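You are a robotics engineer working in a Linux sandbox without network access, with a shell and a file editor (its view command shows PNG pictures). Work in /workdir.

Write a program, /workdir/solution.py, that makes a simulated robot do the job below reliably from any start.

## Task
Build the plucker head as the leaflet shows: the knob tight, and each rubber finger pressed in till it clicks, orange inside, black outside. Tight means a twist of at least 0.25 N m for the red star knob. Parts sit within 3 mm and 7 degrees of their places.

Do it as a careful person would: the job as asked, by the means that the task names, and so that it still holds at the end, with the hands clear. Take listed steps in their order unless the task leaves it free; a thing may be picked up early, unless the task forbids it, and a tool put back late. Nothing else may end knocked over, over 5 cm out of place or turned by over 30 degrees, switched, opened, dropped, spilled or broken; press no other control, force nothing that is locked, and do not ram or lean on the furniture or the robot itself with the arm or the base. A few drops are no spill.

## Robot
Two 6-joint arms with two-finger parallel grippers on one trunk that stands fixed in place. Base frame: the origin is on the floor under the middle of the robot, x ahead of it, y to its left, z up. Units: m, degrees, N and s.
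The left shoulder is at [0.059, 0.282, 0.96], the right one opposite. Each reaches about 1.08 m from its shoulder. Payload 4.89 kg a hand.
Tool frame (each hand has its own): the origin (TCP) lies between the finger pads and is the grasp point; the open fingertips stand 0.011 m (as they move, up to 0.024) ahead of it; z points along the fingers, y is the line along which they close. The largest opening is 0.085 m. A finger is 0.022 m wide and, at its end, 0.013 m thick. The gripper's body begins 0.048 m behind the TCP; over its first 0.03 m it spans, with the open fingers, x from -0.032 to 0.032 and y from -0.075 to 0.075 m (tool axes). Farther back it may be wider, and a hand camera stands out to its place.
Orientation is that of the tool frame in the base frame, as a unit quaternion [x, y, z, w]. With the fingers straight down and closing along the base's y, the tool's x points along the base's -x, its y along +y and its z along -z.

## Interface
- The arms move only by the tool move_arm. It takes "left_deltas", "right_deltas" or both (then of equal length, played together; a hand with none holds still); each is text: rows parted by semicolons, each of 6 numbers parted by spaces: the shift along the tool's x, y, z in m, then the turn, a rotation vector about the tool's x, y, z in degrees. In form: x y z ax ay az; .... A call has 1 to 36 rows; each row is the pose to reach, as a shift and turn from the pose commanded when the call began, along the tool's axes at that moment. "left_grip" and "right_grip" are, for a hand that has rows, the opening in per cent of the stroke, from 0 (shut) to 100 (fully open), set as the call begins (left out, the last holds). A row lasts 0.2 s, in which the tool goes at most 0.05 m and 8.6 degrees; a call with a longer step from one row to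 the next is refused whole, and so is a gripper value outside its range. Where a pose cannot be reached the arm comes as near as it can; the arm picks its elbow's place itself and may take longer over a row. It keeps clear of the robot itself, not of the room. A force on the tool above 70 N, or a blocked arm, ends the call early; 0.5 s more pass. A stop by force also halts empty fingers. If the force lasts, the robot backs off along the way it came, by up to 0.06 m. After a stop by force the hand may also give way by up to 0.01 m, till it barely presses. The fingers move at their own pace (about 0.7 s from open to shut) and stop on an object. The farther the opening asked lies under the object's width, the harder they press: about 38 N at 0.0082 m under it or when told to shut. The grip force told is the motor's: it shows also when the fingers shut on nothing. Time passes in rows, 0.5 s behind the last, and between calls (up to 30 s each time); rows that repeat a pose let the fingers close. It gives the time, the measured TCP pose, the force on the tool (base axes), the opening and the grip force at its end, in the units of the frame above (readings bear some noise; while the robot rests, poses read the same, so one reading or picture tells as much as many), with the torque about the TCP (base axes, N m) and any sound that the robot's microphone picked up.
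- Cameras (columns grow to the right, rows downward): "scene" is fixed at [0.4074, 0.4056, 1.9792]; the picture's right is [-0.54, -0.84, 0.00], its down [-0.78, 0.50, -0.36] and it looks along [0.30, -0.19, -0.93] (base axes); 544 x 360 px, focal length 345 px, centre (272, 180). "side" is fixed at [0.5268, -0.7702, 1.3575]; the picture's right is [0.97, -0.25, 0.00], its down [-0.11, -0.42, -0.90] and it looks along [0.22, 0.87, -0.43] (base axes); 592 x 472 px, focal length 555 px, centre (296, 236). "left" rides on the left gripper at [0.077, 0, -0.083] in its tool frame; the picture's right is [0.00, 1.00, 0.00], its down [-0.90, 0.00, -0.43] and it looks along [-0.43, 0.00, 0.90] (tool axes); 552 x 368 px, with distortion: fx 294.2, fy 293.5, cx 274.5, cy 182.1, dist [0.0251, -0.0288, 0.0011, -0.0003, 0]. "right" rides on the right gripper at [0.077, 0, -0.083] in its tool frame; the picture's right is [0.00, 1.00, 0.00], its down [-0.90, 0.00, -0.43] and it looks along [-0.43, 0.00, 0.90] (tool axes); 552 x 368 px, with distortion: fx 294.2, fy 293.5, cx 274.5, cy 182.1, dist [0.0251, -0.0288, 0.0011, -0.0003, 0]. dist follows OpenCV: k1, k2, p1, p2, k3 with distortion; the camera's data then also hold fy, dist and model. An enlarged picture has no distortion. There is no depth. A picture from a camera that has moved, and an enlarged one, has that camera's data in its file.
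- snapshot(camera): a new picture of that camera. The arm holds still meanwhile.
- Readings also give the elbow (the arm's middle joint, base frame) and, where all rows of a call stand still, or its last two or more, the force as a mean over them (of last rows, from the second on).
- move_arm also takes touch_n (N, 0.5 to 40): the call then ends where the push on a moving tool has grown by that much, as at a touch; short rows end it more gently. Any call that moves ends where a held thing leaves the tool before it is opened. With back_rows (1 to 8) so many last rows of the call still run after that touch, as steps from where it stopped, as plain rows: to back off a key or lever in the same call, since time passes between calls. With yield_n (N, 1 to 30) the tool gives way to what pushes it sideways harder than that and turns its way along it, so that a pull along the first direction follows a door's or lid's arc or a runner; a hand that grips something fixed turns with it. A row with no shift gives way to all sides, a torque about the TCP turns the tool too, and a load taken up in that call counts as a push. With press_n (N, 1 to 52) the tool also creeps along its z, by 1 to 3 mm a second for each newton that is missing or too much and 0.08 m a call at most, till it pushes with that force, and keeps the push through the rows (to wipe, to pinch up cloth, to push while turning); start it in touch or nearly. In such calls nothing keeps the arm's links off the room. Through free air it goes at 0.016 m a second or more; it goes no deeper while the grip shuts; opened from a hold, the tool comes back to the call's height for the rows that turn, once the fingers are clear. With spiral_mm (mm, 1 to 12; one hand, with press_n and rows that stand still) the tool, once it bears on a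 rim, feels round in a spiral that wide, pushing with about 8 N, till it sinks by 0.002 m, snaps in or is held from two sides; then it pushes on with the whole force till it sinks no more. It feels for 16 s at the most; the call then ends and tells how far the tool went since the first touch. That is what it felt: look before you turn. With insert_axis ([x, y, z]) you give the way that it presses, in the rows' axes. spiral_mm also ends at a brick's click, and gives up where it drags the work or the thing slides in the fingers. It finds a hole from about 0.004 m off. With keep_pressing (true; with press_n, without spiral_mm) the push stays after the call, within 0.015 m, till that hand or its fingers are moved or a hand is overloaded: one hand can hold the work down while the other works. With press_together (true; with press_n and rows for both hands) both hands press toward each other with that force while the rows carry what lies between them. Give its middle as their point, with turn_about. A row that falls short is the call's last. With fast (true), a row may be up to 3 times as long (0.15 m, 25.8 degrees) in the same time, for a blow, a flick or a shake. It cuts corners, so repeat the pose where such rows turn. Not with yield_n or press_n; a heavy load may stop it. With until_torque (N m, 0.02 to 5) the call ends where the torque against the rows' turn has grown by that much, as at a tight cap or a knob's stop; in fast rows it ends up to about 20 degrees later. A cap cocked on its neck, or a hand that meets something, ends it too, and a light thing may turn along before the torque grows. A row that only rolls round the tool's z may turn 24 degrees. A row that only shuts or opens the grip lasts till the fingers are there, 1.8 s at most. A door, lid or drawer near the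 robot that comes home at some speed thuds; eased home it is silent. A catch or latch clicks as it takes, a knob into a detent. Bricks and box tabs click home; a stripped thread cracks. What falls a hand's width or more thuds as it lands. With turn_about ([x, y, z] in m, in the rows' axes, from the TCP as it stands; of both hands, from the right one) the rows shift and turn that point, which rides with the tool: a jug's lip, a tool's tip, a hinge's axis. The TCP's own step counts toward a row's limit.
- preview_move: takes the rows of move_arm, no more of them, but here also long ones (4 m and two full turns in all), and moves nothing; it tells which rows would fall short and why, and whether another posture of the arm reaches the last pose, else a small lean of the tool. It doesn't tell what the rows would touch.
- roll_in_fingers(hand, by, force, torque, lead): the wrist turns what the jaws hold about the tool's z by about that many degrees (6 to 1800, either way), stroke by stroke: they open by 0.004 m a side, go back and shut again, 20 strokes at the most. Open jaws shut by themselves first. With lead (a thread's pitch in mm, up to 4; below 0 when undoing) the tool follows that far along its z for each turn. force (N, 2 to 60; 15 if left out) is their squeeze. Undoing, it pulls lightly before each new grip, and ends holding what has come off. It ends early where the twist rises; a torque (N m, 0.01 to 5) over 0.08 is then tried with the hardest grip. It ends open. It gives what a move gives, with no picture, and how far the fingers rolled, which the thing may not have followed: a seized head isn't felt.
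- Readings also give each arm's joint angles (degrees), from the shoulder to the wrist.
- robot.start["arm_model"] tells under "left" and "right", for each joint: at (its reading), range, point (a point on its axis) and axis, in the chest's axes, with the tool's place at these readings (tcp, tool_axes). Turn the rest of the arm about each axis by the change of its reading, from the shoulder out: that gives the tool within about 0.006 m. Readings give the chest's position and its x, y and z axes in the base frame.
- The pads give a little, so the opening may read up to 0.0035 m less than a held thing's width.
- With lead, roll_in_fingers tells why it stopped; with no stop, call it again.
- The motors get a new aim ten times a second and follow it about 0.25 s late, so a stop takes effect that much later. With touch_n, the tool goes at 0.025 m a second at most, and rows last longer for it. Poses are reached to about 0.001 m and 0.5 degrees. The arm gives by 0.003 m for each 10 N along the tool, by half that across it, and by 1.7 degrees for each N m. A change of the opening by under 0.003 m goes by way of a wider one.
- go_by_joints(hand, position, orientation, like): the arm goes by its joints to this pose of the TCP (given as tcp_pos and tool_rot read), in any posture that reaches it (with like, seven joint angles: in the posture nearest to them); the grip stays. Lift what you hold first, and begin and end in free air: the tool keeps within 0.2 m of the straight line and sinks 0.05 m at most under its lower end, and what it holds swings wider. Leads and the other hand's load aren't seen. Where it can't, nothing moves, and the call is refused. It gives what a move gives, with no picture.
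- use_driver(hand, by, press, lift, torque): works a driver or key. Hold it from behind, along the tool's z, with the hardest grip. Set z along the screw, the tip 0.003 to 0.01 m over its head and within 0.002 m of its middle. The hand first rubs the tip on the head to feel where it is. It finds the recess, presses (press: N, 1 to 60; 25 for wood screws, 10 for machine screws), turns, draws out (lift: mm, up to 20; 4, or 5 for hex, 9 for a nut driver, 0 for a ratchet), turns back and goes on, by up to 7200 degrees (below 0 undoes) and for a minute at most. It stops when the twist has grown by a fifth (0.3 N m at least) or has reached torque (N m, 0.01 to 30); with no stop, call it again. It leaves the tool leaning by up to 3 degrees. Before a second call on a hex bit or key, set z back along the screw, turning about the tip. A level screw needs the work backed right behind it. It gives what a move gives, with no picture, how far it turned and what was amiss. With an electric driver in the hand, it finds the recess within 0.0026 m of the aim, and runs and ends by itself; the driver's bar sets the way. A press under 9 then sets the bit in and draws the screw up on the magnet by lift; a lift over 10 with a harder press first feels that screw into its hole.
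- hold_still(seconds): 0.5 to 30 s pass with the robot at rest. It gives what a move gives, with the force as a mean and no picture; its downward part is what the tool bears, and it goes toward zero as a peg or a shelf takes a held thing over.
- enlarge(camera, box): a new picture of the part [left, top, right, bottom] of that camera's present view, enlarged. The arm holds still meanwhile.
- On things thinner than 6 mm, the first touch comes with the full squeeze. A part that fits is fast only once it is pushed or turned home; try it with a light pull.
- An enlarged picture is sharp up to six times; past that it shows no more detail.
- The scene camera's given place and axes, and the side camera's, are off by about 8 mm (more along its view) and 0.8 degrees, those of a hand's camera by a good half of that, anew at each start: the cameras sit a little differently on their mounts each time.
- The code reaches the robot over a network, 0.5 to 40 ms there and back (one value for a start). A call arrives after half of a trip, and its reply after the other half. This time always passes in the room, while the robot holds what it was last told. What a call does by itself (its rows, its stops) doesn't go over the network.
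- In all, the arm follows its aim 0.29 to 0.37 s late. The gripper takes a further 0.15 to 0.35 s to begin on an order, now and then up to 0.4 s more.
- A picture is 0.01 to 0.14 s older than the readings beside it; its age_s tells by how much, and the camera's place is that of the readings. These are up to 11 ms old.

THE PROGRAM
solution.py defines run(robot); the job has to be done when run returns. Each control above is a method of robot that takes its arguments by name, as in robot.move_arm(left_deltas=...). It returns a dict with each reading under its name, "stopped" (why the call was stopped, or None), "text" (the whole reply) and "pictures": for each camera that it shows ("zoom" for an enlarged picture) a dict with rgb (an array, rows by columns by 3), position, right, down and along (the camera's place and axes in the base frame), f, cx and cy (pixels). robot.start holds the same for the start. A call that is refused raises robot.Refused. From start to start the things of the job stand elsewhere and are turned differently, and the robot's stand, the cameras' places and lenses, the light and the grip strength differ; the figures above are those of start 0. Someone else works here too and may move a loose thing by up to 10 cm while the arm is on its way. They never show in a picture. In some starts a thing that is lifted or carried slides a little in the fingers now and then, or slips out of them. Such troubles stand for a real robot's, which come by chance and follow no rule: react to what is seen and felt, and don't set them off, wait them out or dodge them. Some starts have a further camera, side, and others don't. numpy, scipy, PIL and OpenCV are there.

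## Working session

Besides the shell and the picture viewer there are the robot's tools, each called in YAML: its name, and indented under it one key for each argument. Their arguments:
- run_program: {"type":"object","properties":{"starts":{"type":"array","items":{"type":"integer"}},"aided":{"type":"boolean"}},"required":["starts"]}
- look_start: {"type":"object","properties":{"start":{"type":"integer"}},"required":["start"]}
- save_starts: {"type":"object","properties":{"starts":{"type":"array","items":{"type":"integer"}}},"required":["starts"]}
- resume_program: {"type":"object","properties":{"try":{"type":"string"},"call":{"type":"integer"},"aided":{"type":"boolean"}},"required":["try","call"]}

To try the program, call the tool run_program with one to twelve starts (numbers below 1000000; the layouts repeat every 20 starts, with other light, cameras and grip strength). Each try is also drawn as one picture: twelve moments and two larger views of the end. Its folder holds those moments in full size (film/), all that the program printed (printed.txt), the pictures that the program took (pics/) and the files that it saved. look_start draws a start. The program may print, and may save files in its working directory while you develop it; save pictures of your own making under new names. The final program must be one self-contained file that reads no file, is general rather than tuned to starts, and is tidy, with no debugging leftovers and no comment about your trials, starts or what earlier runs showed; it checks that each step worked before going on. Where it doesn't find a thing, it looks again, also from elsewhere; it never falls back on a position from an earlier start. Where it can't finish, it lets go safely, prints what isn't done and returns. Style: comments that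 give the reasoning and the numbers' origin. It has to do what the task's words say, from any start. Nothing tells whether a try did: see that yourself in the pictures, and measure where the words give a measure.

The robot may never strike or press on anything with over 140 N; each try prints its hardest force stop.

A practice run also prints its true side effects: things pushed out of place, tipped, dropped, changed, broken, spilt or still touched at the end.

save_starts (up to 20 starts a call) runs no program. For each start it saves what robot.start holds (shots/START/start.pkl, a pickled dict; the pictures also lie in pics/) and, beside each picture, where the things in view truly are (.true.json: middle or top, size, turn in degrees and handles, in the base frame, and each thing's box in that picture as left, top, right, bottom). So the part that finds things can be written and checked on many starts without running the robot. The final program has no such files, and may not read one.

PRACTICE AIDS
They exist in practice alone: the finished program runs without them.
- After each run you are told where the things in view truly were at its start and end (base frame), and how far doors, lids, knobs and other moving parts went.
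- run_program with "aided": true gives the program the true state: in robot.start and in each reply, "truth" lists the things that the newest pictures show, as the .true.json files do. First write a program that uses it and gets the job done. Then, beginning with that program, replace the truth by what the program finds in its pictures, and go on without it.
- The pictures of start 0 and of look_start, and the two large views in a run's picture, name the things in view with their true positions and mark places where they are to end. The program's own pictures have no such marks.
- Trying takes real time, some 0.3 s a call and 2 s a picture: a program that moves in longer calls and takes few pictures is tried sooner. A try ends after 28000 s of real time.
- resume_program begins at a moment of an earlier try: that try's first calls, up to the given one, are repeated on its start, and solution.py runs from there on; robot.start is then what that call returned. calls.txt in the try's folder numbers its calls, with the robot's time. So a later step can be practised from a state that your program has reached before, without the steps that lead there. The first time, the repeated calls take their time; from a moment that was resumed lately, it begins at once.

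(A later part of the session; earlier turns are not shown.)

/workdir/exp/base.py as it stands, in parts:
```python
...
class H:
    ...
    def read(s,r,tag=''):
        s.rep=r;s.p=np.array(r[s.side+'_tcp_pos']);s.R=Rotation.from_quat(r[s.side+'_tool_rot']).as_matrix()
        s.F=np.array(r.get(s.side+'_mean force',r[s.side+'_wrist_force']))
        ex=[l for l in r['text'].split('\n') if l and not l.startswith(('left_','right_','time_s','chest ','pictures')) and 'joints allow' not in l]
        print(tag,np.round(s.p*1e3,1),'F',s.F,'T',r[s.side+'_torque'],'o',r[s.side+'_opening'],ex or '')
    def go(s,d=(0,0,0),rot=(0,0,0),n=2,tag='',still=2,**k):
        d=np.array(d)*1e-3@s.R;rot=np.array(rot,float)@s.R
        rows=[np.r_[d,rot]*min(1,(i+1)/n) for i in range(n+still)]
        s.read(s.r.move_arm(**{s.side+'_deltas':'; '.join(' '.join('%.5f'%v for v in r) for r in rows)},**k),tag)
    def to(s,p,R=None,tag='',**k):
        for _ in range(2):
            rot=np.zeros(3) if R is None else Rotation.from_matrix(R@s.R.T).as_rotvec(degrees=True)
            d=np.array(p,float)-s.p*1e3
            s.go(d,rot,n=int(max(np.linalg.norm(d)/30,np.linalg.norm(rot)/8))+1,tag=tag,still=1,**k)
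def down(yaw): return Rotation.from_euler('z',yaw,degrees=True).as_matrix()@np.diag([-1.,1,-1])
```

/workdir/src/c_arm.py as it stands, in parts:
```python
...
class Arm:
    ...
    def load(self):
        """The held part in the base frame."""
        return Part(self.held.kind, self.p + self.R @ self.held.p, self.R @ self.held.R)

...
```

```bash
cd /workdir && cat src/b_vision.py; ls exp runs; cat exp/base.py
```

```text
# ---------------------------------------------------------------------------------------------
# Pictures
# ---------------------------------------------------------------------------------------------
# Middle and half width of each colour's hue; brass and orange overlap and are told apart by shape.
HUES = dict(ring=(215, 20), knob=(0, 14), washer=(44, 18), orange=(34, 14), tray=(140, 30))
CORNERS = np.array([(i, j, k) for i in (0, 1) for j in (0, 1) for k in (0, 1)])


def ramp(values, low, high):
    return np.clip((values - low) / (high - low), 0, 1).astype(np.float32)


def blur(image, sigma):
    return cv2.GaussianBlur(image, (0, 0), sigma)


class View:
    """An undistorted picture from a hand camera.

    error is that camera's mounting error (shift and rotation vector in the tool frame). All views
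    of a camera share the array, so a calibration also corrects the pictures taken before it."""

    def __init__(self, picture, tcp, tool, opening, error):
        self.rgb = picture["rgb"].astype(np.float32)
        self.tool, self.error = tool, error
        self.told_eye = np.array(picture["position"], float)
        self.told_axes = Rotation.from_matrix(
            np.array([picture["right"], picture["down"], picture["along"]]).T).as_matrix()
        self.f = picture["f"]
        self.centre = np.array([picture["cx"], picture["cy"]]) - 0.5    # pixel middles are whole numbers
        self.images = {}
        self.clear = np.ones(self.rgb.shape[:2], np.float32)            # 0 where the jaws hide the scene
        margin = np.array([[-2 * MM], [2 * MM]])
        for box in hand_boxes(opening)[:6]:
            self.blank(self.clear, tcp + (box + margin)[CORNERS, range(3)] @ tool.T)

    def copy(self):
        """The same view with a clear sight of its own."""
        twin = copy.copy(self)
        twin.clear = self.clear.copy()
        return twin

    @property
    def eye(self):
        return self.told_eye + self.tool @ self.error[:3]

    def to_camera(self, points):
        return (points - self.eye) @ turn(self.tool @ self.error[3:]) @ self.told_axes

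    def project(self, points):
        seen = self.to_camera(points)
        return seen[..., :2] / np.maximum(seen[..., 2:], 10 * MM) * self.f + self.centre

    def sample(self, image, points):
        """The image's values at a 2-D array of points; 0 outside the picture."""
        pixels = np.clip(self.project(points), -9, 9999).astype(np.float32)
        return cv2.remap(image, pixels, None, cv2.INTER_LINEAR)

    def blank(self, image, points):
        cv2.fillConvexPoly(image, cv2.convexHull(np.rint(self.project(points)).astype(np.int32)), 0)

    def flatten(self, image, grid, z):
        """The image as it falls on the level plane z, with the grid's cells as pixels."""
        origin, dx, dy = self.to_camera(np.array([grid.point(i, j, z) for i, j in ((0, 0), (1, 0), (0, 1))]))
        lens = np.array([[self.f, 0, self.centre[0]], [0, self.f, self.centre[1]], [0, 0, 1]])
        warp = lens @ np.array([dy - origin, dx - origin, origin]).T
        return cv2.warpPerspective(image, warp, grid.shape[::-1], flags=cv2.INTER_LINEAR | cv2.WARP_INVERSE_MAP)

    def tone(self, kind):
        """An image in which that kind of part is brighter than what lies round it."""
        if kind not in self.images:
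            r, g, b = cv2.split(self.rgb)
            if kind in ("black", "hub"):      # logarithmic, so that edges count alike in shade and glare
                self.images[kind] = np.log((r + g + b) / 3 + 10) * (-80 if kind == "black" else 80)
            elif kind in ("ring", "washer"):  # relative to the brightness, so that a shaded wall counts as the part
                self.images[kind] = (b - (r + g) / 2 if kind == "ring" else r - b) * 100 / ((r + g + b) / 3 + 25)
            elif kind == "orange":            # low on the green tray and on the red knob alike
                self.images[kind] = np.minimum(r - b, 1.7 * (g - b))
            else:
                self.images[kind] = r - (g + b) / 2 if kind == "knob" else (r + b) / 2
        return self.images[kind]

    def likeness(self, kind):
        """From 0 to 1: how well each pixel has that kind of part's colour."""
        if ("like", kind) not in self.images:
            hue, saturation, value = cv2.split(cv2.cvtColor(blur(self.rgb, 0.7) / 255, cv2.COLOR_RGB2HSV))
            if kind == "black":
                # Black rubber has 0.2 to 0.6 of the brightness of the steel round it. A closing wider
                # than a finger at the height of the bench gives that background.
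                width = int(50 * MM * self.f / (self.eye[2] - TABLE)) | 1
                background = cv2.morphologyEx(value, cv2.MORPH_CLOSE, np.ones((width, width), np.uint8))
                background = np.minimum(background, 1.2 * np.median(value[self.clear > 0]))
                like = ramp(value / (background + 1e-3), 0.8, 0.6) * ramp(saturation, 0.55, 0.4)
            else:
                middle, half = HUES[kind]
                like = ramp(np.abs((hue - middle + 180) % 360 - 180), half, half - 5) * ramp(saturation, 0.3, 0.45)
            self.images["like", kind] = like
        return self.images["like", kind]

    def edges(self, part, span):
        """For the part's outline points in clear sight: the points, their normals, and how far
        along each the nearest strong edge lies (NaN if none within the span)."""
        points, normals = part.outline(self.eye)
        if len(points):
            shown = self.sample(self.clear, points[:, None])[:, 0] > 0.99
            points, normals = points[shown], normals[shown]
        if not len(points):
            return points, normals, np.zeros(0)
        pixel = np.linalg.norm(part.middle - self.eye) / self.f
        span = max(span, 2 * pixel)
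        sigma = max(1.0, span / pixel / 8)
        reach = int(span / pixel + 3 * sigma) + 1
        steps = np.arange(-reach, reach + 1)
        lines = points[:, None] + normals[:, None] * (steps * pixel)[:, None]
        profile = self.sample(self.tone(part.kind), lines)
        # Scaled so that a sharp step gives its own height, in grey levels.
        fall = -2.5 * sigma * ndimage.gaussian_filter1d(profile, sigma, axis=1, order=1, mode="nearest")
        usable = ndimage.minimum_filter1d(self.sample(self.clear, lines), int(4 * sigma) | 1, axis=1) > 0.99
        peak = usable & (fall > 5) & (fall == ndimage.maximum_filter1d(fall, 3, axis=1))
        merit = peak * fall * np.clip(1.2 - (steps * pixel / span) ** 2, 0, 1)
        rows, best = np.arange(len(points)), np.clip(merit.argmax(1), 1, len(steps) - 2)
        before, top, after = (fall[rows, best + k] for k in (-1, 0, 1))
        offsets = steps[best] + 0.5 * (before - after) / np.minimum(before - 2 * top + after, -1e-6)
        return points, normals, np.where(merit[rows, best] > 0, offsets * pixel, np.nan)


def fit(part, views, first_span, slack, frame=np.eye(3), error=None):
    """Moves the part till its outline lies on the edges in the views; returns the share that does.

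    slack tells how far the pose may be off, along (mm) and about (degrees) the frame's axes. If the
    views' camera error is given, it is fitted too."""
    slack = np.r_[np.array(slack[:3]) * MM, np.radians(slack[3:])]
    if error is not None:
        slack = np.r_[slack, [6 * MM] * 3, [np.radians(0.5)] * 3]       # the mounts' stated tolerance
    moved = np.zeros(len(slack))
    for span in np.r_[first_span, np.geomspace(first_span, 1 * MM, 6), 1 * MM]:
        slopes, offsets = [], []
        pivot = part.middle
        for view in views:
            points, normals, found = view.edges(part, span)
            columns = [normals @ frame, np.cross(points - pivot, normals) @ frame]
            if error is not None:
                columns += [-normals @ view.tool, -np.cross(points - view.eye, normals) @ view.tool]
            slopes.append(np.hstack(columns)[np.isfinite(found)])
            offsets.append(found[np.isfinite(found)])
        slopes, offsets = np.vstack(slopes), np.concatenate(offsets)
        step = np.zeros(len(slack))
        for scale in span * np.array([1, 0.5, 0.3, 0.25]):              # reweighting drops stray edges
            weights = 1 / (scale ** 2 + (offsets - slopes @ step) ** 2) / 4     # neighbours share their errors
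            step = np.linalg.solve(slopes.T * weights @ slopes + np.diag(slack ** -2),
                                   slopes.T * weights @ offsets - moved * slack ** -2)
        moved += step
        spin = turn(frame @ step[3:6])
        part.p, part.R = pivot + frame @ step[:3] + spin @ (part.p - pivot), spin @ part.R
        if error is not None:
            error += step[6:]
    return agreement(part, views)


def agreement(part, views):
    """The share of the part's outline that lies within 0.8 mm, or else one pixel, of an edge."""
    hits = []
    for view in views:
        near = max(0.8 * MM, np.linalg.norm(part.middle - view.eye) / view.f)
        hits.extend(np.abs(view.edges(part, 2 * near)[2]) < near)
    return np.sum(hits) / (len(hits) + 5)


class Grid:
    """Square cells over the part of the bench that the arms reach."""
    cell = 2.5 * MM
    corner = np.array([0.52, -0.75])
    shape = (224, 640)

    def point(self, i, j, z):
        return np.r_[self.corner + self.cell * np.array([i, j]), z]


GRID = Grid()


def candidates(kind, views, floor, count=4):
    """The likeliest poses of a flat part whose underside is at the height floor, best first.

    Edge directions, as complex numbers on the plane of the part's top face, are averaged over the
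    views and correlated with its outline at every turn."""
    edges = EDGES[kind]
    edges = edges[np.abs(edges[:, 2] - edges[0, 2]) < 2 * MM]
    z = floor + edges[0, 2]
    field, seen = 0, 0
    for view in views:
        image = 100 * view.likeness(kind) if kind in HUES else view.tone(kind)
        pixels_per_cell = GRID.cell * view.f / (view.eye[2] - z)
        flat = blur(view.flatten(blur(image, pixels_per_cell / 3), GRID, z), 0.7)
        clear = cv2.erode(view.flatten(view.clear, GRID, z), np.ones((5, 5)))
        down_x, down_y = np.gradient(-flat)
        field = field + clear * (down_x + 1j * down_y) / np.hypot(np.hypot(down_x, down_y), 4)
        seen = seen + clear
    field = field / (seen + 0.5)
    half = int(np.linalg.norm(edges[:, :2], axis=1).max() / GRID.cell) + 1
    scores = []
    yaws = np.arange(0, REPEATS[kind], 10 if kind == "knob" else 3)
    for yaw in yaws:
        points, normals = edges[:, :3] @ about_z(yaw).T, edges[:, 3:] @ about_z(yaw).T
        kernel = np.zeros((2 * half + 1,) * 2, np.complex64)
        np.add.at(kernel, tuple(half - np.rint(points[:, :2].T / GRID.cell).astype(int)),
                  normals[:, 0] - 1j * normals[:, 1])
        scores.append(signal.fftconvolve(field, kernel, "same").real.astype(np.float32) / len(edges))
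    best, best_yaw = np.max(scores, 0), yaws[np.argmax(scores, 0)]
    peaks = np.argwhere((best == ndimage.maximum_filter(best, 15)) & (best > 0.2))
    peaks = sorted(peaks, key=lambda cell: -best[tuple(cell)])[:count]
    return [Part(kind, GRID.point(i, j, floor), about_z(best_yaw[i, j])) for i, j in peaks]


def hide(part, views):
    """Takes a finger, or the hub's black label, out of the views' clear sight."""
    if part.kind == "hub":
        points = LABEL + rectangle(0.0, (50 * MM, 12 * MM), 0)[:, :3]
    else:
        points = np.vstack([circle(radius * MM, z * MM, 10)[:, :3] for radius, z in ((9.5, -1.5), (15, 14), (9.5, 98.5))])
    points = part.p + points @ part.R.T
    for view in views:
        if view.to_camera(points)[:, 2].min() > 0.02:
            view.blank(view.clear, points)


def support(finger, views):
    """From 0 to 1: how well the views that see the finger's axis show its colour there."""
    line = finger.at(np.linspace(18, 88, 12) * MM)[None]
    clear = np.array([view.sample(view.clear, line) for view in views])
    like = np.array([view.sample(view.likeness(finger.kind), line) for view in views])
    return np.mean((clear * like).sum(0) / (clear.sum(0) + 0.5))


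def finger_guesses(colour, views, slanting):
    """Rough poses of fingers, as lists of alternatives: upright ones, then slanting ones if asked for.

    A voxel counts as solid to the degree that every view which sees it shows the colour there."""
    heights = TABLE + np.arange(6, 103, 6) * MM
    images = [np.dstack([view.clear * view.likeness(colour), view.clear]) for view in views]
    sums = np.array([sum(view.flatten(image, GRID, z) for view, image in zip(views, images)) for z in heights])
    solid = (sums[..., 0] / (sums[..., 1] + 0.7)) ** 2
    column = blur(solid[(heights > TABLE + 0.02) & (heights < TABLE + 0.09)].mean(0), 1.5)
    cells = np.argwhere((column == ndimage.maximum_filter(column, 7)) & (column > 0.4))
    for i, j in sorted(cells, key=lambda cell: -column[tuple(cell)]):
        yield [Part(colour, GRID.point(i, j, TABLE + 2 * MM))]
    if not slanting:
        return
    smooth = ndimage.gaussian_filter(solid, (0.5, 1.5, 1.5))
    seeds = np.argwhere((smooth == ndimage.maximum_filter(smooth, (3, 9, 9))) & (smooth > 0.4))
    slopes = np.radians(np.arange(-50, 51, 10))[:, None, None]
    directions = (np.cos(slopes) * bearings(np.arange(0, 180, 6.0)) + np.sin(slopes) * UP).reshape(-1, 3)
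    steps = np.arange(-20, 21) * 4 * MM
    scale = np.array([GRID.cell, GRID.cell, heights[1] - heights[0]])
    for k, i, j in sorted(seeds, key=lambda seed: -smooth[tuple(seed)])[:60]:
        # The best 80 mm stretch of any line through the seed, and that of the nearly level lines.
        lines = np.array([i, j, k]) + directions[:, None] * steps[:, None] / scale
        values = ndimage.map_coordinates(smooth, np.moveaxis(lines[..., [2, 0, 1]], -1, 0), order=1)
        means = ndimage.uniform_filter1d(values, 21, axis=1, mode="constant")
        for best in {means.argmax(), (means * (np.abs(directions[:, 2:]) < 0.2)).argmax()}:
            line, step = np.unravel_index(best, means.shape)
            if means[line, step] > 0.35:
                middle = GRID.point(i, j, heights[k]) + directions[line] * steps[step]
                yield [Part(colour, middle - way * back * MM, swing(UP, way))       # either end may be the foot
                       for back in (48, 40, 56) for way in (directions[line], -directions[line])]


def find_fingers(views, known):
    """The fingers in the views, in any pose, other than the known parts; best first.

    Each finger that is found is hidden, so that it neither vouches for a phantom nor counts against
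    a finger behind it. Clear fits are taken at once, doubtful ones last and best first."""
    views = [view.copy() for view in views]
    for part in known:
        hide(part, views)
    found = []

    def accept(finger):
        if support(finger, views) > 0.55:
            found.append(finger)
            hide(finger, views)

    for slanting in (False, True):
        doubtful = []
        for colour in FINGERS:
            for guesses in finger_guesses(colour, views, slanting):
                if support(guesses[0], views) < 0.5:
                    continue
                slack = (4, 4, 4, 1, 1, 1) if len(guesses) == 1 else (8, 8, 8, 12, 12, 12)
                near = [view for view in views if view.sample(view.clear, guesses[0].at(PROFILE_SIDES)[None]).any()]
                shares = [fit(guess, near, 6 * MM, slack) for guess in guesses[:2]]
                if max(shares) > 0.3:
                    shares += [fit(guess, near, 6 * MM, slack) for guess in guesses[2:]]
                finger = guesses[np.argmax(shares)]
                finger.share = fit(finger, near, 4 * MM, slack) if max(shares) > 0.4 else 0
                note("   guess", colour, finger.middle * 1e3, round(finger.tilt), np.round(shares, 2), finger.share, support(finger, views))  #DEV
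                if finger.share > 0.75:
                    accept(finger)
                elif finger.share > 0.45:
                    doubtful.append(finger)
    for finger in sorted(doubtful, key=lambda finger: -finger.share):
        accept(finger)
    return sorted(found, key=lambda finger: -finger.share)
exp:
base.py

runs:
002_start4
003_start1
004_start1
005_start1
006_start1
007_start1
008_start1
009_start1
010_start1
011_start1
012_start22
012_start24
012_start30
012_start33
013_start25
013_start27
013_start29
013_start31
013_start35
013_start37
013_start38
013_start39
014_start41
015_start41
015_start43
015_start46
015_start48
016_start41
016_start43
016_start46
017_start42
017_start45
017_start47
017_start50
017_start51
017_start57
018_start17
019_start44
019_start53
019_start56
019_start58
019_start59
019_start77
020_start59
021_start59
022_start59
023_start59
024_start19
025_start19
026_start59
import numpy as np
from scipy.spatial.transform import Rotation
np.set_printoptions(precision=2,suppress=True,linewidth=200)
class H:
    def __init__(s,robot,side='left'):
        s.r,s.side=robot,side;s.read(robot.start)
    def read(s,r,tag=''):
        s.rep=r;s.p=np.array(r[s.side+'_tcp_pos']);s.R=Rotation.from_quat(r[s.side+'_tool_rot']).as_matrix()
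        s.F=np.array(r.get(s.side+'_mean force',r[s.side+'_wrist_force']))
        ex=[l for l in r['text'].split('\n') if l and not l.startswith(('left_','right_','time_s','chest ','pictures')) and 'joints allow' not in l]
        print(tag,np.round(s.p*1e3,1),'F',s.F,'T',r[s.side+'_torque'],'o',r[s.side+'_opening'],ex or '')
    def go(s,d=(0,0,0),rot=(0,0,0),n=2,tag='',still=2,**k):
        d=np.array(d)*1e-3@s.R;rot=np.array(rot,float)@s.R
        rows=[np.r_[d,rot]*min(1,(i+1)/n) for i in range(n+still)]
        s.read(s.r.move_arm(**{s.side+'_deltas':'; '.join(' '.join('%.5f'%v for v in r) for r in rows)},**k),tag)
    def to(s,p,R=None,tag='',**k):
        for _ in range(2):
            rot=np.zeros(3) if R is None else Rotation.from_matrix(R@s.R.T).as_rotvec(degrees=True)
            d=np.array(p,float)-s.p*1e3
            s.go(d,rot,n=int(max(np.linalg.norm(d)/30,np.linalg.norm(rot)/8))+1,tag=tag,still=1,**k)
def down(yaw): return Rotation.from_euler('z',yaw,degrees=True).as_matrix()@np.diag([-1.,1,-1])
```

```bash
cd /workdir && cat solution.py | head -80; ls runs/026_start59 runs/026_start59/* | head -50; cat runs/026_start59/printed.txt | tail -50; ls shots | head -30
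```

```text
import numpy as np
from scipy.spatial.transform import Rotation
np.set_printoptions(precision=2,suppress=True,linewidth=200)
class H:
    def __init__(s,robot,side='left'):
        s.r,s.side=robot,side;s.read(robot.start)
    def read(s,r,tag=''):
        s.rep=r;s.p=np.array(r[s.side+'_tcp_pos']);s.R=Rotation.from_quat(r[s.side+'_tool_rot']).as_matrix()
        s.F=np.array(r.get(s.side+'_mean force',r[s.side+'_wrist_force']))
        ex=[l for l in r['text'].split('\n') if l and not l.startswith(('left_','right_','time_s','chest ','pictures')) and 'joints allow' not in l]
        print(tag,np.round(s.p*1e3,1),'F',s.F,'T',r[s.side+'_torque'],'o',r[s.side+'_opening'],ex or '')
    def go(s,d=(0,0,0),rot=(0,0,0),n=2,tag='',still=2,**k):
        d=np.array(d)*1e-3@s.R;rot=np.array(rot,float)@s.R
        rows=[np.r_[d,rot]*min(1,(i+1)/n) for i in range(n+still)]
        s.read(s.r.move_arm(**{s.side+'_deltas':'; '.join(' '.join('%.5f'%v for v in r) for r in rows)},**k),tag)
    def to(s,p,R=None,tag='',**k):
        for _ in range(2):
            rot=np.zeros(3) if R is None else Rotation.from_matrix(R@s.R.T).as_rotvec(degrees=True)
            d=np.array(p,float)-s.p*1e3
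            s.go(d,rot,n=int(max(np.linalg.norm(d)/30,np.linalg.norm(rot)/8))+1,tag=tag,still=1,**k)
def down(yaw): return Rotation.from_euler('z',yaw,degrees=True).as_matrix()@np.diag([-1.,1,-1])
def run(robot):
    h=H(robot);r=H(robot,'right')
    h.to((648,341,900),down(90),left_grip=60)
    z=np.array([.16,.62,-.77]);z/=np.linalg.norm(z);x=np.array([-.16,-.62,0.]);x-=z*(x@z);x/=np.linalg.norm(x);R=np.array([x,np.cross(z,x),z]).T
    R=R@Rotation.from_euler('z',-45,degrees=True).as_matrix();print(R)
    r.to((680,185,1050),R,right_grip=0)
    r.to((780,270,1000),R)
    r.to((780,270,873),R)
    r.go(tag='press',still=12,press_n=50,keep_pressing=True,insert_axis=(np.array([0,0,-1.])@r.R).tolist())
    h.to((648,341,867),down(90));h.go(tag='shut',still=6,left_grip=0);print(h.rep['left_grip_force'])
    for k in range(24):
        h.go((0,0,1),tag='up1')
        if h.rep['left_opening']<0.02 or h.p[2]>0.882: break
    robot.snapshot(camera='left')
runs/026_start59/calls.txt
runs/026_start59/film.png
runs/026_start59/printed.txt
runs/026_start59/solution.py

runs/026_start59:
calls.txt
film
film.png
pics
printed.txt
solution.py

runs/026_start59/film:
00_247s.png
01_247s.png
02_260s.png
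03_260s.png
04_260s.png
05_275s.png
06_275s.png
07_290s.png
08_290s.png
09_290s.png
10_298s.png
11_298s.png

runs/026_start59/pics:
234_left.json
234_left.png
 [650.3 343.5 894. ] F [-0.09 -0.1  -0.14] T [-0.01, 0.01, 0.01] o 0.0 
 [ 450.2 -550.  1150.3] F [-0.05 -0.1  -0.15] T [0.03, -0.01, -0.01] o 0.0851 
 [647.4 340.4 900.1] F [0.2 0.1 0.7] T [-0.01, 0.0, -0.01] o 0.0512 
 [648.4 341.4 900. ] F [-0.7 -0.2  0.3] T [-0.02, 0.02, 0.04] o 0.0512 
[[ 0.55 -0.82  0.16]
 [-0.7  -0.35  0.62]
 [-0.45 -0.45 -0.77]]
 [ 679.   185.1 1051. ] F [-0.8 -0.1  0.4] T [0.01, -0.02, 0.01] o 0.0 
 [ 680.6  184.8 1049.8] F [ 0.   0.1 -0.2] T [0.03, -0.04, 0.0] o 0.0 
 [780.5 270.5 999.8] F [ 0.3 -0.3 -0.6] T [-0.01, 0.02, 0.01] o 0.0 
 [779.6 269.5 999.8] F [0.4 0.2 0.2] T [0.05, 0.0, -0.01] o 0.0 
 [780.6 270.3 873.2] F [-0.4  0.5  0.6] T [-0.03, 0.02, 0.05] o 0.0 
 [779.6 270.2 873.2] F [-0.2  0.4 -0.2] T [0.0, -0.02, 0.01] o 0.0 
press [779.  269.9 869.8] F [-7.53 -3.65 38.45] T [0.07, 0.1, -0.05] o 0.0 
 [648. 341. 867.] F [ 0.2 -0.5  0.2] T [0.02, 0.0, -0.01] o 0.0512 
 [647.9 340.5 867.1] F [-0.3  0.4  0.7] T [0.02, -0.01, 0.02] o 0.0512 
shut [648.3 340.6 867.1] F [ 0.8  -1.74  0.14] T [-0.02, -0.1, 0.02] o 0.0362 
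42.9
up1 [648.3 340.6 867.1] F [ 4.31 -2.7  -3.16] T [-0.07, -0.14, -0.01] o 0.0362 
up1 [648.3 340.7 867.1] F [ 4.67 -2.79 -3.39] T [-0.01, -0.12, 0.02] o 0.0362 
up1 [648.3 340.7 867.1] F [ 5.08 -2.63 -5.59] T [-0.07, -0.13, 0.01] o 0.0362 
up1 [648.3 340.7 867.2] F [ 6.28 -2.66 -9.62] T [-0.05, -0.17, 0.01] o 0.0362 
up1 [648.3 340.7 867.2] F [  7.03  -2.77 -12.22] T [-0.02, -0.2, 0.01] o 0.0362 
up1 [648.3 340.7 867.2] F [  6.97  -2.48 -12.47] T [-0.08, -0.2, 0.0] o 0.0362 
up1 [648.3 340.7 867.3] F [  8.06  -2.56 -14.53] T [-0.04, -0.23, -0.01] o 0.0362 
up1 [648.3 340.7 867.4] F [  8.23  -2.42 -16.61] T [-0.03, -0.22, 0.02] o 0.0362 
up1 [648.3 340.8 867.5] F [  9.52  -2.74 -18.56] T [-0.06, -0.2, 0.02] o 0.0362 
up1 [648.3 340.7 867.6] F [ 10.18  -0.18 -21.27] T [-0.04, -0.16, -0.02] o 0.0362 
up1 [648.5 340.8 867.5] F [ 10.7   -2.9  -23.26] T [-0.04, -0.15, 0.03] o 0.0362 
up1 [648.6 340.9 867.9] F [  7.96  -2.16 -24.67] T [-0.06, -0.14, -0.01] o 0.0362 
up1 [648.3 341.2 869.5] F [ 10.83  -2.29 -24.84] T [-0.06, -0.16, -0.01] o 0.0362 
up1 [648.4 341.  870.4] F [ 10.82  -0.38 -25.15] T [0.0, -0.18, 0.01] o 0.0362 
up1 [648.5 341.  870.6] F [  7.56   0.06 -25.14] T [-0.01, -0.15, 0.0] o 0.0362 
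up1 [648.6 341.1 871.7] F [  7.9   0.  -25.1] T [-0.03, -0.12, 0.03] o 0.0362 
up1 [648.3 341.1 873.8] F [  9.73   0.06 -24.62] T [0.02, -0.18, 0.01] o 0.0362 
up1 [648.4 341.  874.8] F [ 10.91   0.03 -24.27] T [0.0, -0.18, 0.0] o 0.0362 
up1 [648.  340.4 887.5] F [ 2.51  0.12 -5.47] T [0.03, -0.02, 0.0] o 0.0002 ['stopped in row 4 (left hand): the held thing left the tool; the commanded pose is now the measured one']
0
1
10
11
12
13
14
15
16
17
18
19
2
3
4
5
6
7
8
9
```

```bash
cd /workdir && ls shots/19 shots/19/pics 2>/dev/null; python3 - <<'E'
import json,glob
for f in glob.glob('/workdir/shots/19/pics/*side*.true.json')+glob.glob('/workdir/shots/19/pics/*scene*.true.json'):
    d=json.load(open(f))
    print(f)
    for t in (d if isinstance(d,list) else d.get('things',d)):
        print(t)
E
```

```text
shots/19:
pics
start.pkl

shots/19/pics:
000_left.json
000_left.png
000_left.true.json
000_right.json
000_right.png
000_right.true.json
000_scene.json
000_scene.png
000_scene.true.json
000_side.json
000_side.png
000_side.true.json
/workdir/shots/19/pics/000_side.true.json
{'name': 'plucker hub', 'centre': [0.747, 0.02, 0.891], 'size': [0.16, 0.16, 0.102], 'yaw': -90.0, 'tilt': 0, 'foot_top_z': [0.84, 0.941], 'box': [282, 208, 390, 281]}
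{'name': 'blue seal ring', 'centre': [0.704, 0.521, 0.846], 'size': [0.054, 0.054, 0.012], 'yaw': -148.0, 'tilt': 0, 'foot_top_z': [0.84, 0.852], 'box': [165, 397, 211, 435]}
{'name': 'white finger plate', 'centre': [0.832, 0.325, 0.859], 'size': [0.194, 0.194, 0.03], 'yaw': -70.0, 'tilt': 0, 'foot_top_z': [0.844, 0.874], 'box': [142, 280, 266, 350]}
{'name': 'brass washer', 'centre': [0.648, 0.341, 0.849], 'size': [0.036, 0.036, 0.009], 'yaw': -150.0, 'tilt': 0, 'foot_top_z': [0.845, 0.854], 'box': [288, 341, 314, 361]}
{'name': 'red star knob', 'centre': [0.63, 0.193, 0.853], 'size': [0.042, 0.042, 0.021], 'yaw': 70.0, 'tilt': 13, 'foot_top_z': [0.837, 0.869], 'box': [343, 293, 370, 316]}
{'name': 'black rubber finger', 'centre': [0.751, -0.118, 0.888], 'size': [0.027, 0.027, 0.097], 'yaw': 155.0, 'tilt': 0, 'foot_top_z': [0.84, 0.937], 'box': [357, 190, 370, 234]}
{'name': 'black rubber finger', 'centre': [0.624, -0.231, 0.888], 'size': [0.027, 0.027, 0.097], 'yaw': 53.0, 'tilt': 0, 'foot_top_z': [0.84, 0.937], 'box': [431, 184, 445, 228]}
{'name': 'black rubber finger', 'centre': [0.625, -0.334, 0.888], 'size': [0.027, 0.027, 0.097], 'yaw': -1.0, 'tilt': 0, 'foot_top_z': [0.84, 0.937], 'box': [444, 172, 457, 213]}
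{'name': 'black rubber finger', 'centre': [0.67, -0.09, 0.888], 'size': [0.027, 0.027, 0.097], 'yaw': 101.0, 'tilt': 0, 'foot_top_z': [0.84, 0.937], 'box': [388, 200, 401, 246]}
{'name': 'black rubber finger', 'centre': [0.825, -0.36, 0.894], 'size': [0.027, 0.027, 0.097], 'yaw': 139.0, 'tilt': 0, 'foot_top_z': [0.846, 0.943], 'box': [371, 156, 380, 190]}
{'name': 'black rubber finger', 'centre': [0.816, -0.092, 0.888], 'size': [0.027, 0.027, 0.097], 'yaw': 99.0, 'tilt': 0, 'foot_top_z': [0.84, 0.937], 'box': [325, 188, 337, 232]}
{'name': 'black rubber finger', 'centre': [0.857, 0.013, 0.888], 'size': [0.027, 0.027, 0.097], 'yaw': 93.0, 'tilt': 0, 'foot_top_z': [0.84, 0.937], 'box': [284, 200, 297, 246]}
{'name': 'black rubber finger', 'centre': [0.824, -0.3, 0.894], 'size': [0.027, 0.027, 0.097], 'yaw': -90.0, 'tilt': 0, 'foot_top_z': [0.846, 0.943], 'box': [360, 162, 371, 197]}
{'name': 'orange rubber finger', 'centre': [0.642, -0.158, 0.888], 'size': [0.027, 0.027, 0.097], 'yaw': -80.0, 'tilt': 0, 'foot_top_z': [0.84, 0.937], 'box': [412, 193, 426, 238]}
{'name': 'orange rubber finger', 'centre': [0.634, -0.035, 0.888], 'size': [0.027, 0.027, 0.097], 'yaw': 104.0, 'tilt': 0, 'foot_top_z': [0.84, 0.937], 'box': [395, 212, 410, 260]}
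{'name': 'orange rubber finger', 'centre': [0.845, -0.476, 0.888], 'size': [0.027, 0.027, 0.097], 'yaw': -43.0, 'tilt': 0, 'foot_top_z': [0.84, 0.937], 'box': [380, 147, 389, 183]}
/workdir/shots/19/pics/000_scene.true.json
{'name': 'plucker hub', 'centre': [0.747, 0.02, 0.891], 'size': [0.16, 0.16, 0.102], 'yaw': -90.0, 'tilt': 0, 'foot_top_z': [0.84, 0.941], 'box': [230, 147, 314, 227]}
{'name': 'blue seal ring', 'centre': [0.704, 0.521, 0.846], 'size': [0.054, 0.054, 0.012], 'yaw': -148.0, 'tilt': 0, 'foot_top_z': [0.84, 0.852], 'box': [73, 126, 95, 147]}
{'name': 'white finger plate', 'centre': [0.832, 0.325, 0.859], 'size': [0.194, 0.194, 0.03], 'yaw': -70.0, 'tilt': 0, 'foot_top_z': [0.844, 0.874], 'box': [135, 82, 211, 153]}
{'name': 'brass washer', 'centre': [0.648, 0.341, 0.849], 'size': [0.036, 0.036, 0.009], 'yaw': -150.0, 'tilt': 0, 'foot_top_z': [0.845, 0.854], 'box': [130, 172, 145, 186]}
{'name': 'red star knob', 'centre': [0.63, 0.193, 0.853], 'size': [0.042, 0.042, 0.021], 'yaw': 70.0, 'tilt': 13, 'foot_top_z': [0.837, 0.869], 'box': [179, 197, 197, 214]}
{'name': 'black rubber finger', 'centre': [0.751, -0.118, 0.888], 'size': [0.027, 0.027, 0.097], 'yaw': 155.0, 'tilt': 0, 'foot_top_z': [0.84, 0.937], 'box': [321, 191, 333, 209]}
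{'name': 'black rubber finger', 'centre': [0.624, -0.231, 0.888], 'size': [0.027, 0.027, 0.097], 'yaw': 53.0, 'tilt': 0, 'foot_top_z': [0.84, 0.937], 'box': [349, 262, 363, 276]}
{'name': 'black rubber finger', 'centre': [0.625, -0.334, 0.888], 'size': [0.027, 0.027, 0.097], 'yaw': -1.0, 'tilt': 0, 'foot_top_z': [0.84, 0.937], 'box': [392, 278, 410, 291]}
{'name': 'black rubber finger', 'centre': [0.67, -0.09, 0.888], 'size': [0.027, 0.027, 0.097], 'yaw': 101.0, 'tilt': 0, 'foot_top_z': [0.84, 0.937], 'box': [298, 220, 310, 236]}
{'name': 'black rubber finger', 'centre': [0.825, -0.36, 0.894], 'size': [0.027, 0.027, 0.097], 'yaw': 139.0, 'tilt': 0, 'foot_top_z': [0.846, 0.943], 'box': [427, 197, 447, 215]}
{'name': 'black rubber finger', 'centre': [0.816, -0.092, 0.888], 'size': [0.027, 0.027, 0.097], 'yaw': 99.0, 'tilt': 0, 'foot_top_z': [0.84, 0.937], 'box': [319, 162, 331, 181]}
{'name': 'black rubber finger', 'centre': [0.857, 0.013, 0.888], 'size': [0.027, 0.027, 0.097], 'yaw': 93.0, 'tilt': 0, 'foot_top_z': [0.84, 0.937], 'box': [285, 132, 296, 153]}
{'name': 'black rubber finger', 'centre': [0.824, -0.3, 0.894], 'size': [0.027, 0.027, 0.097], 'yaw': -90.0, 'tilt': 0, 'foot_top_z': [0.846, 0.943], 'box': [403, 188, 420, 206]}
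{'name': 'orange rubber finger', 'centre': [0.642, -0.158, 0.888], 'size': [0.027, 0.027, 0.097], 'yaw': -80.0, 'tilt': 0, 'foot_top_z': [0.84, 0.937], 'box': [321, 242, 334, 257]}
{'name': 'orange rubber finger', 'centre': [0.634, -0.035, 0.888], 'size': [0.027, 0.027, 0.097], 'yaw': 104.0, 'tilt': 0, 'foot_top_z': [0.84, 0.937], 'box': [271, 226, 282, 242]}
{'name': 'orange rubber finger', 'centre': [0.845, -0.476, 0.888], 'size': [0.027, 0.027, 0.097], 'yaw': -43.0, 'tilt': 0, 'foot_top_z': [0.84, 0.937], 'box': [476, 207, 500, 224]}
```

```bash
cd /workdir && cat >> exp/base.py <<'E'

def hold_tray(r,n=50):
    z=np.array([.16,.62,-.77]);z/=np.linalg.norm(z);x=np.array([-.16,-.62,0.]);x-=z*(x@z);x/=np.linalg.norm(x);R=np.array([x,np.cross(z,x),z]).T
    R=R@Rotation.from_euler('z',-45,degrees=True).as_matrix()
    import io,contextlib
    with contextlib.redirect_stdout(io.StringIO()):
        r.to((680,185,1050),R,right_grip=0)
        r.to((780,270,1000),R)
        r.to((780,270,873),R)
    r.go(tag='press',still=12,press_n=n,keep_pressing=True,insert_axis=(np.array([0,0,-1.])@r.R).tolist())
def rows(h,steps,tag='',**k):
    """steps: list of (d mm, rot deg) in base axes, relative to the commanded pose at call start"""
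    rr=[np.r_[np.array(d)*1e-3@h.R,np.array(a,float)@h.R] for d,a in steps]
    h.read(h.r.move_arm(**{h.side+'_deltas':'; '.join(' '.join('%.5f'%v for v in r) for r in rr)},**k),tag)
E
cat exp/base.py > solution.py; cat >> solution.py <<'E'

def run(robot):
    h=H(robot);r=H(robot,'right')
    h.to((648,341,900),down(90),left_grip=60)
    hold_tray(r)
    h.to((648,341,867),down(90));h.go(tag='shut',still=6,left_grip=0)
    h.go((0,0,4),tag='up')
    # twist about z under a pull
    for a in (2,2,2,2,2,2,-6,-6,-2,-2,-2,-2,-2,-2):
        h.go(rot=(0,0,a),tag='twist %d'%a)
        if h.rep['left_opening']<0.02 or h.F[2]>-2: break
    robot.enlarge(camera='left',box=[200,150,350,250])
E
```

```text
(no output)
```

resume_program:
  try: "019_start59"
  call: 168
  aided: true

```text
start 59: the program ran to its end; ended at 293 s after 28 calls; force stops 0; side effects: plucker left is still touched; plucker washer is still touched; picture: runs/027_start59/film.png
truly, at the start (base frame, m): plucker hub middle [0.747, 0.02, 0.891], turned -90.0 degrees; blue seal ring middle [0.704, 0.521, 0.846], turned -148.0 degrees; white finger plate middle [0.832, 0.325, 0.859], turned -70.0 degrees; brass washer middle [0.648, 0.341, 0.849], turned -150.0 degrees; red star knob middle [0.63, 0.193, 0.853], turned 70.0 degrees; black rubber finger middle [0.751, -0.118, 0.888], turned 155.0 degrees; black rubber finger middle [0.624, -0.231, 0.888], turned 53.0 degrees; black rubber finger middle [0.625, -0.334, 0.888], turned -1.0 degrees; black rubber finger middle [0.67, -0.09, 0.888], turned 101.0 degrees; black rubber finger middle [0.825, -0.36, 0.894], turned 139.0 degrees; black rubber finger middle [0.816, -0.092, 0.888], turned 99.0 degrees; black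 rubber finger middle [0.857, 0.013, 0.888], turned 93.0 degrees; black rubber finger middle [0.824, -0.3, 0.894], turned -90.0 degrees; orange rubber finger middle [0.642, -0.158, 0.888], turned -80.0 degrees; orange rubber finger middle [0.634, -0.035, 0.888], turned 104.0 degrees; orange rubber finger middle [0.845, -0.476, 0.888], turned -43.0 degrees
truly, at the end (base frame, m): plucker hub middle [0.747, 0.02, 0.891], turned -90.0 degrees; white finger plate middle [0.747, 0.02, 0.904], turned -91.0 degrees; brass washer middle [0.648, 0.341, 0.85], turned -150.0 degrees; red star knob middle [0.63, 0.193, 0.853], turned 71.0 degrees; black rubber finger middle [0.751, -0.118, 0.888], turned 155.0 degrees; black rubber finger middle [0.624, -0.231, 0.888], turned 53.0 degrees; black rubber finger middle [0.625, -0.334, 0.888], turned -1.0 degrees; black rubber finger middle [0.67, -0.09, 0.888], turned 101.0 degrees; black rubber finger middle [0.825, -0.36, 0.894], turned 139.0 degrees; black rubber finger middle [0.816, -0.092, 0.888], turned 99.0 degrees; black rubber finger middle [0.659, 0.14, 0.889], turned 100.0 degrees; black rubber finger middle [0.824, -0.3, 0.894], turned -90.0 degrees; orange rubber finger middle [0.642, -0.158, 0.888], turned -80.0 degrees; orange rubber finger middle [0.634, -0.035, 0.888], turned 104.0 degrees; orange rubber finger middle [0.845, -0.476, 0.888], turned -43.0 degrees; orange rubber finger middle [0.734, -0.435, 0.888], turned 141.0 degrees
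 [650.3 343.5 894. ] F [-0.09 -0.1  -0.14] T [-0.01, 0.01, 0.01] o 0.0 
 [ 450.2 -550.  1150.3] F [-0.05 -0.1  -0.15] T [0.03, -0.01, -0.01] o 0.0851 
 [647.4 340.4 900.1] F [0.2 0.1 0.7] T [-0.01, 0.0, -0.01] o 0.0512 
 [648.4 341.4 900. ] F [-0.7 -0.2  0.3] T [-0.02, 0.02, 0.04] o 0.0512 
press [779.5 269.9 869.7] F [-5.82 -2.77 38.41] T [0.1, 0.02, -0.05] o 0.0 
 [647.4 340.9 866.9] F [ 0.2 -0.5  0.2] T [0.02, 0.0, -0.01] o 0.0512 
 [648.3 340.6 867. ] F [ 0.5 -0.3  0.6] T [0.0, 0.01, -0.01] o 0.0512 
shut [648.4 341.3 867.2] F [ 0.52  1.44 -0.03] T [0.07, -0.15, 0.01] o 0.0361 
up [648.4 341.3 867.3] F [ 2.55  2.02 -8.98] T [0.07, -0.21, 0.02] o 0.0361 
twist 2 [648.4 340.9 867.4] F [ 2.82  1.89 -7.63] T [0.02, 0.03, -0.33] o 0.0361 
twist 2 [648.4 340.9 867.6] F [ 2.74 -0.67 -6.59] T [0.01, -0.04, -0.32] o 0.0361 
twist 2 [648.3 340.9 867.5] F [ 2.38 -0.48 -6.55] T [0.0, 0.01, -0.26] o 0.0356 
twist 2 [648.3 341.  867.7] F [ 2.37 -0.53 -6.48] T [-0.02, -0.07, -0.22] o 0.0356 
twist 2 [648.3 341.2 867.9] F [ 0.99 -1.87 -7.93] T [-0.02, -0.03, 0.01] o 0.0352 
twist 2 [648.5 341.3 868.6] F [-0.16 -0.11 -7.16] T [0.01, -0.08, 0.03] o 0.0352 
twist -6 [648.6 341.6 868.9] F [ 0.17  0.56 -5.81] T [0.0, 0.0, 0.57] o 0.0358 
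twist -6 [648.5 340.8 869.2] F [ 0.67  0.26 -6.18] T [0.03, -0.01, 0.44] o 0.0363 
twist -2 [648.3 341.2 869.3] F [ 0.65 -1.09 -6.56] T [-0.01, 0.09, 0.33] o 0.0363 
twist -2 [648.3 340.8 869.4] F [ 0.24  0.67 -3.69] T [0.01, 0.01, 0.32] o 0.0363 
twist -2 [648.4 341.1 869.5] F [ 0.43 -1.31 -3.4 ] T [-0.01, -0.01, 0.26] o 0.0357 
twist -2 [648.3 341.2 869.6] F [ 0.35 -1.3  -3.6 ] T [-0.05, 0.01, 0.14] o 0.0357 
twist -2 [648.3 341.1 869.8] F [ 0.3  -1.02 -3.64] T [-0.05, -0.03, 0.12] o 0.0357 
twist -2 [648.3 341.1 869.8] F [ 0.72 -1.9  -3.6 ] T [-0.04, 0.02, -0.01] o 0.0352
```

```bash
cd /workdir && cat exp/base.py > solution.py; cat >> solution.py <<'E'

def run(robot):
    h=H(robot);r=H(robot,'right')
    h.to((648,341,900),down(90),left_grip=60)
    hold_tray(r)
    h.to((648,341,867),down(90));h.go(tag='shut',still=6,left_grip=0)
    piv=((np.array([.648,.341,.849])-h.p)@h.R).tolist()
    h.go((0,0,2),tag='up')
    # rock about the rim
    for a in (-1,-1,-1,-1,-1,-1,-1,-1,4,4,1,1,1,1,1,1):
        h.go(rot=(0,a,0),tag='rock %d'%a,turn_about=piv)
        if h.rep['left_opening']<0.02: break
    h.go((0,0,3),tag='up')
    h.go((0,0,3),tag='up')
    robot.enlarge(camera='left',box=[200,150,350,250])
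E
```

```text
(no output)
```

resume_program:
  try: "019_start59"
  call: 168
  aided: true

```text
start 59: the program ran to its end; ended at 298 s after 32 calls; force stops 0; side effects: plucker left is still touched; plucker washer is still touched; picture: runs/028_start59/film.png
truly, at the start (base frame, m): plucker hub middle [0.747, 0.02, 0.891], turned -90.0 degrees; blue seal ring middle [0.704, 0.521, 0.846], turned -148.0 degrees; white finger plate middle [0.832, 0.325, 0.859], turned -70.0 degrees; brass washer middle [0.648, 0.341, 0.849], turned -150.0 degrees; red star knob middle [0.63, 0.193, 0.853], turned 70.0 degrees; black rubber finger middle [0.751, -0.118, 0.888], turned 155.0 degrees; black rubber finger middle [0.624, -0.231, 0.888], turned 53.0 degrees; black rubber finger middle [0.625, -0.334, 0.888], turned -1.0 degrees; black rubber finger middle [0.67, -0.09, 0.888], turned 101.0 degrees; black rubber finger middle [0.825, -0.36, 0.894], turned 139.0 degrees; black rubber finger middle [0.816, -0.092, 0.888], turned 99.0 degrees; black rubber finger middle [0.857, 0.013, 0.888], turned 93.0 degrees; black rubber finger middle [0.824, -0.3, 0.894], turned -90.0 degrees; orange rubber finger middle [0.642, -0.158, 0.888], turned -80.0 degrees; orange rubber finger middle [0.634, -0.035, 0.888], turned 104.0 degrees; orange rubber finger middle [0.845, -0.476, 0.888], turned -43.0 degrees
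truly, at the end (base frame, m): plucker hub middle [0.747, 0.02, 0.891], turned -90.0 degrees; white finger plate middle [0.747, 0.02, 0.904], turned -91.0 degrees; brass washer middle [0.648, 0.341, 0.849], turned -150.0 degrees; red star knob middle [0.63, 0.193, 0.853], turned 71.0 degrees; black rubber finger middle [0.751, -0.118, 0.888], turned 155.0 degrees; black rubber finger middle [0.624, -0.231, 0.888], turned 53.0 degrees; black rubber finger middle [0.625, -0.334, 0.888], turned -1.0 degrees; black rubber finger middle [0.67, -0.09, 0.888], turned 101.0 degrees; black rubber finger middle [0.825, -0.36, 0.894], turned 139.0 degrees; black rubber finger middle [0.816, -0.092, 0.888], turned 99.0 degrees; black rubber finger middle [0.659, 0.14, 0.889], turned 100.0 degrees; black rubber finger middle [0.824, -0.3, 0.894], turned -90.0 degrees; orange rubber finger middle [0.642, -0.158, 0.888], turned -80.0 degrees; orange rubber finger middle [0.634, -0.035, 0.888], turned 104.0 degrees; orange rubber finger middle [0.845, -0.476, 0.888], turned -43.0 degrees; orange rubber finger middle [0.734, -0.435, 0.888], turned 141.0 degrees
 [650.3 343.5 894. ] F [-0.09 -0.1  -0.14] T [-0.01, 0.01, 0.01] o 0.0 
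 [ 450.2 -550.  1150.3] F [-0.05 -0.1  -0.15] T [0.03, -0.01, -0.01] o 0.0851 
 [647.5 340.7 899.7] F [0.2 0.1 0.7] T [-0.01, 0.0, -0.01] o 0.0512 
 [647.5 340.8 899.6] F [-0.2 -0.6  0.1] T [0.0, 0.01, -0.01] o 0.0512 
press [779.  270.2 869.9] F [-6.12 -2.88 38.29] T [0.07, 0.08, -0.07] o 0.0 
 [648.5 340.5 867.3] F [-0.4  0.4  0.9] T [0.0, -0.02, -0.02] o 0.0512 
 [648.6 340.8 867. ] F [-1.1  0.4  0.1] T [0.01, 0.0, -0.01] o 0.0512 
shut [648.5 341.3 867.2] F [0.49 1.6  0.02] T [0.03, 0.03, 0.02] o 0.0359 
up [648.5 341.3 867.2] F [ 2.48  2.01 -4.97] T [0.03, -0.01, 0.0] o 0.0359 
rock -1 [648.2 341.3 867.3] F [ 4.51  2.04 -5.35] T [0.02, 0.24, -0.03] o 0.0359 
rock -1 [648.  341.4 867.4] F [ 5.89  2.13 -5.  ] T [0.03, 0.29, -0.03] o 0.0359 
rock -1 [647.6 341.5 867.7] F [ 2.59  2.05 -5.15] T [0.02, 0.37, -0.02] o 0.0359 
rock -1 [647.2 341.4 868. ] F [ 5.71  1.77 -4.67] T [0.06, 0.39, -0.04] o 0.0359 
rock -1 [646.8 341.2 868.4] F [ 4.93  1.49 -2.96] T [0.07, 0.47, 0.0] o 0.0365 
rock -1 [646.5 341.2 868.7] F [ 4.77  1.61 -2.56] T [0.04, 0.44, -0.01] o 0.0365 
rock -1 [646.4 341.2 868.8] F [ 5.83  1.58 -1.78] T [0.05, 0.42, -0.02] o 0.0365 
rock -1 [646.  341.3 869.1] F [ 5.04  0.97 -0.72] T [0.02, 0.49, 0.03] o 0.0365 
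rock 4 [646.7 341.4 869.7] F [1.32 2.21 0.52] T [0.03, -0.2, 0.04] o 0.0365 
rock 4 [648.  341.1 870.3] F [1.06 2.61 1.49] T [0.04, -0.33, -0.01] o 0.0362 
rock 1 [648.4 341.1 870. ] F [0.85 2.17 2.01] T [-0.03, -0.32, 0.01] o 0.0362 
rock 1 [648.7 341.1 869.6] F [ 0.04 -2.34  1.27] T [-0.03, -0.38, 0.0] o 0.0362 
rock 1 [649.  341.1 869.7] F [ 0.71 -1.54 -0.67] T [-0.04, -0.47, 0.01] o 0.0362 
rock 1 [649.4 341.3 869.6] F [-0.26 -1.13 -0.76] T [-0.03, -0.52, 0.03] o 0.0362 
rock 1 [649.8 341.3 869.6] F [-0.43 -1.9   2.18] T [-0.02, -0.53, 0.01] o 0.0362 
rock 1 [650.1 341.2 869.8] F [-1.37  1.5   2.19] T [0.08, -0.51, -0.01] o 0.0364 
up [650.2 341.2 869.9] F [ 0.78  2.06 -6.2 ] T [0.06, -0.43, 0.03] o 0.0364 
up [650.3 341.2 870. ] F [  3.16   2.02 -13.99] T [0.04, -0.42, 0.01] o 0.0364
```

```bash
cd /workdir && cat exp/base.py > solution.py; cat >> solution.py <<'E'

def run(robot):
    h=H(robot);r=H(robot,'right')
    h.to((648,341,900),down(90),left_grip=60)
    hold_tray(r,52)
    h.to((648,341,867),down(90));h.go(tag='shut',still=6,left_grip=0)
    h.go((0,0,3),tag='up')
    for a in (-2,-2,-2,-2,4,4,2,2,2,2,-4,-4):
        h.go((a,0,0),tag='across %d'%a)
        if h.rep['left_opening']<0.02 or abs(h.F[0])>55: break
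    h.go((0,0,3),tag='up')
    h.go(tag='open',still=6,left_grip=60)
    h.to((648,341,900),down(0),left_grip=60)
    h.to((648,341,872.5),down(0));h.go(tag='shut',still=6,left_grip=0)
    h.go((0,0,2),tag='up')
    for a in (-2,-2,-2,-2,4,4,2,2,2,2,-4,-4):
        h.go((0,a,0),tag='along %d'%a)
        if h.rep['left_opening']<0.02 or abs(h.F[1])>55: break
    h.go((0,0,3),tag='up')
    robot.enlarge(camera='left',box=[200,150,350,250])
E
```

```text
(no output)
```

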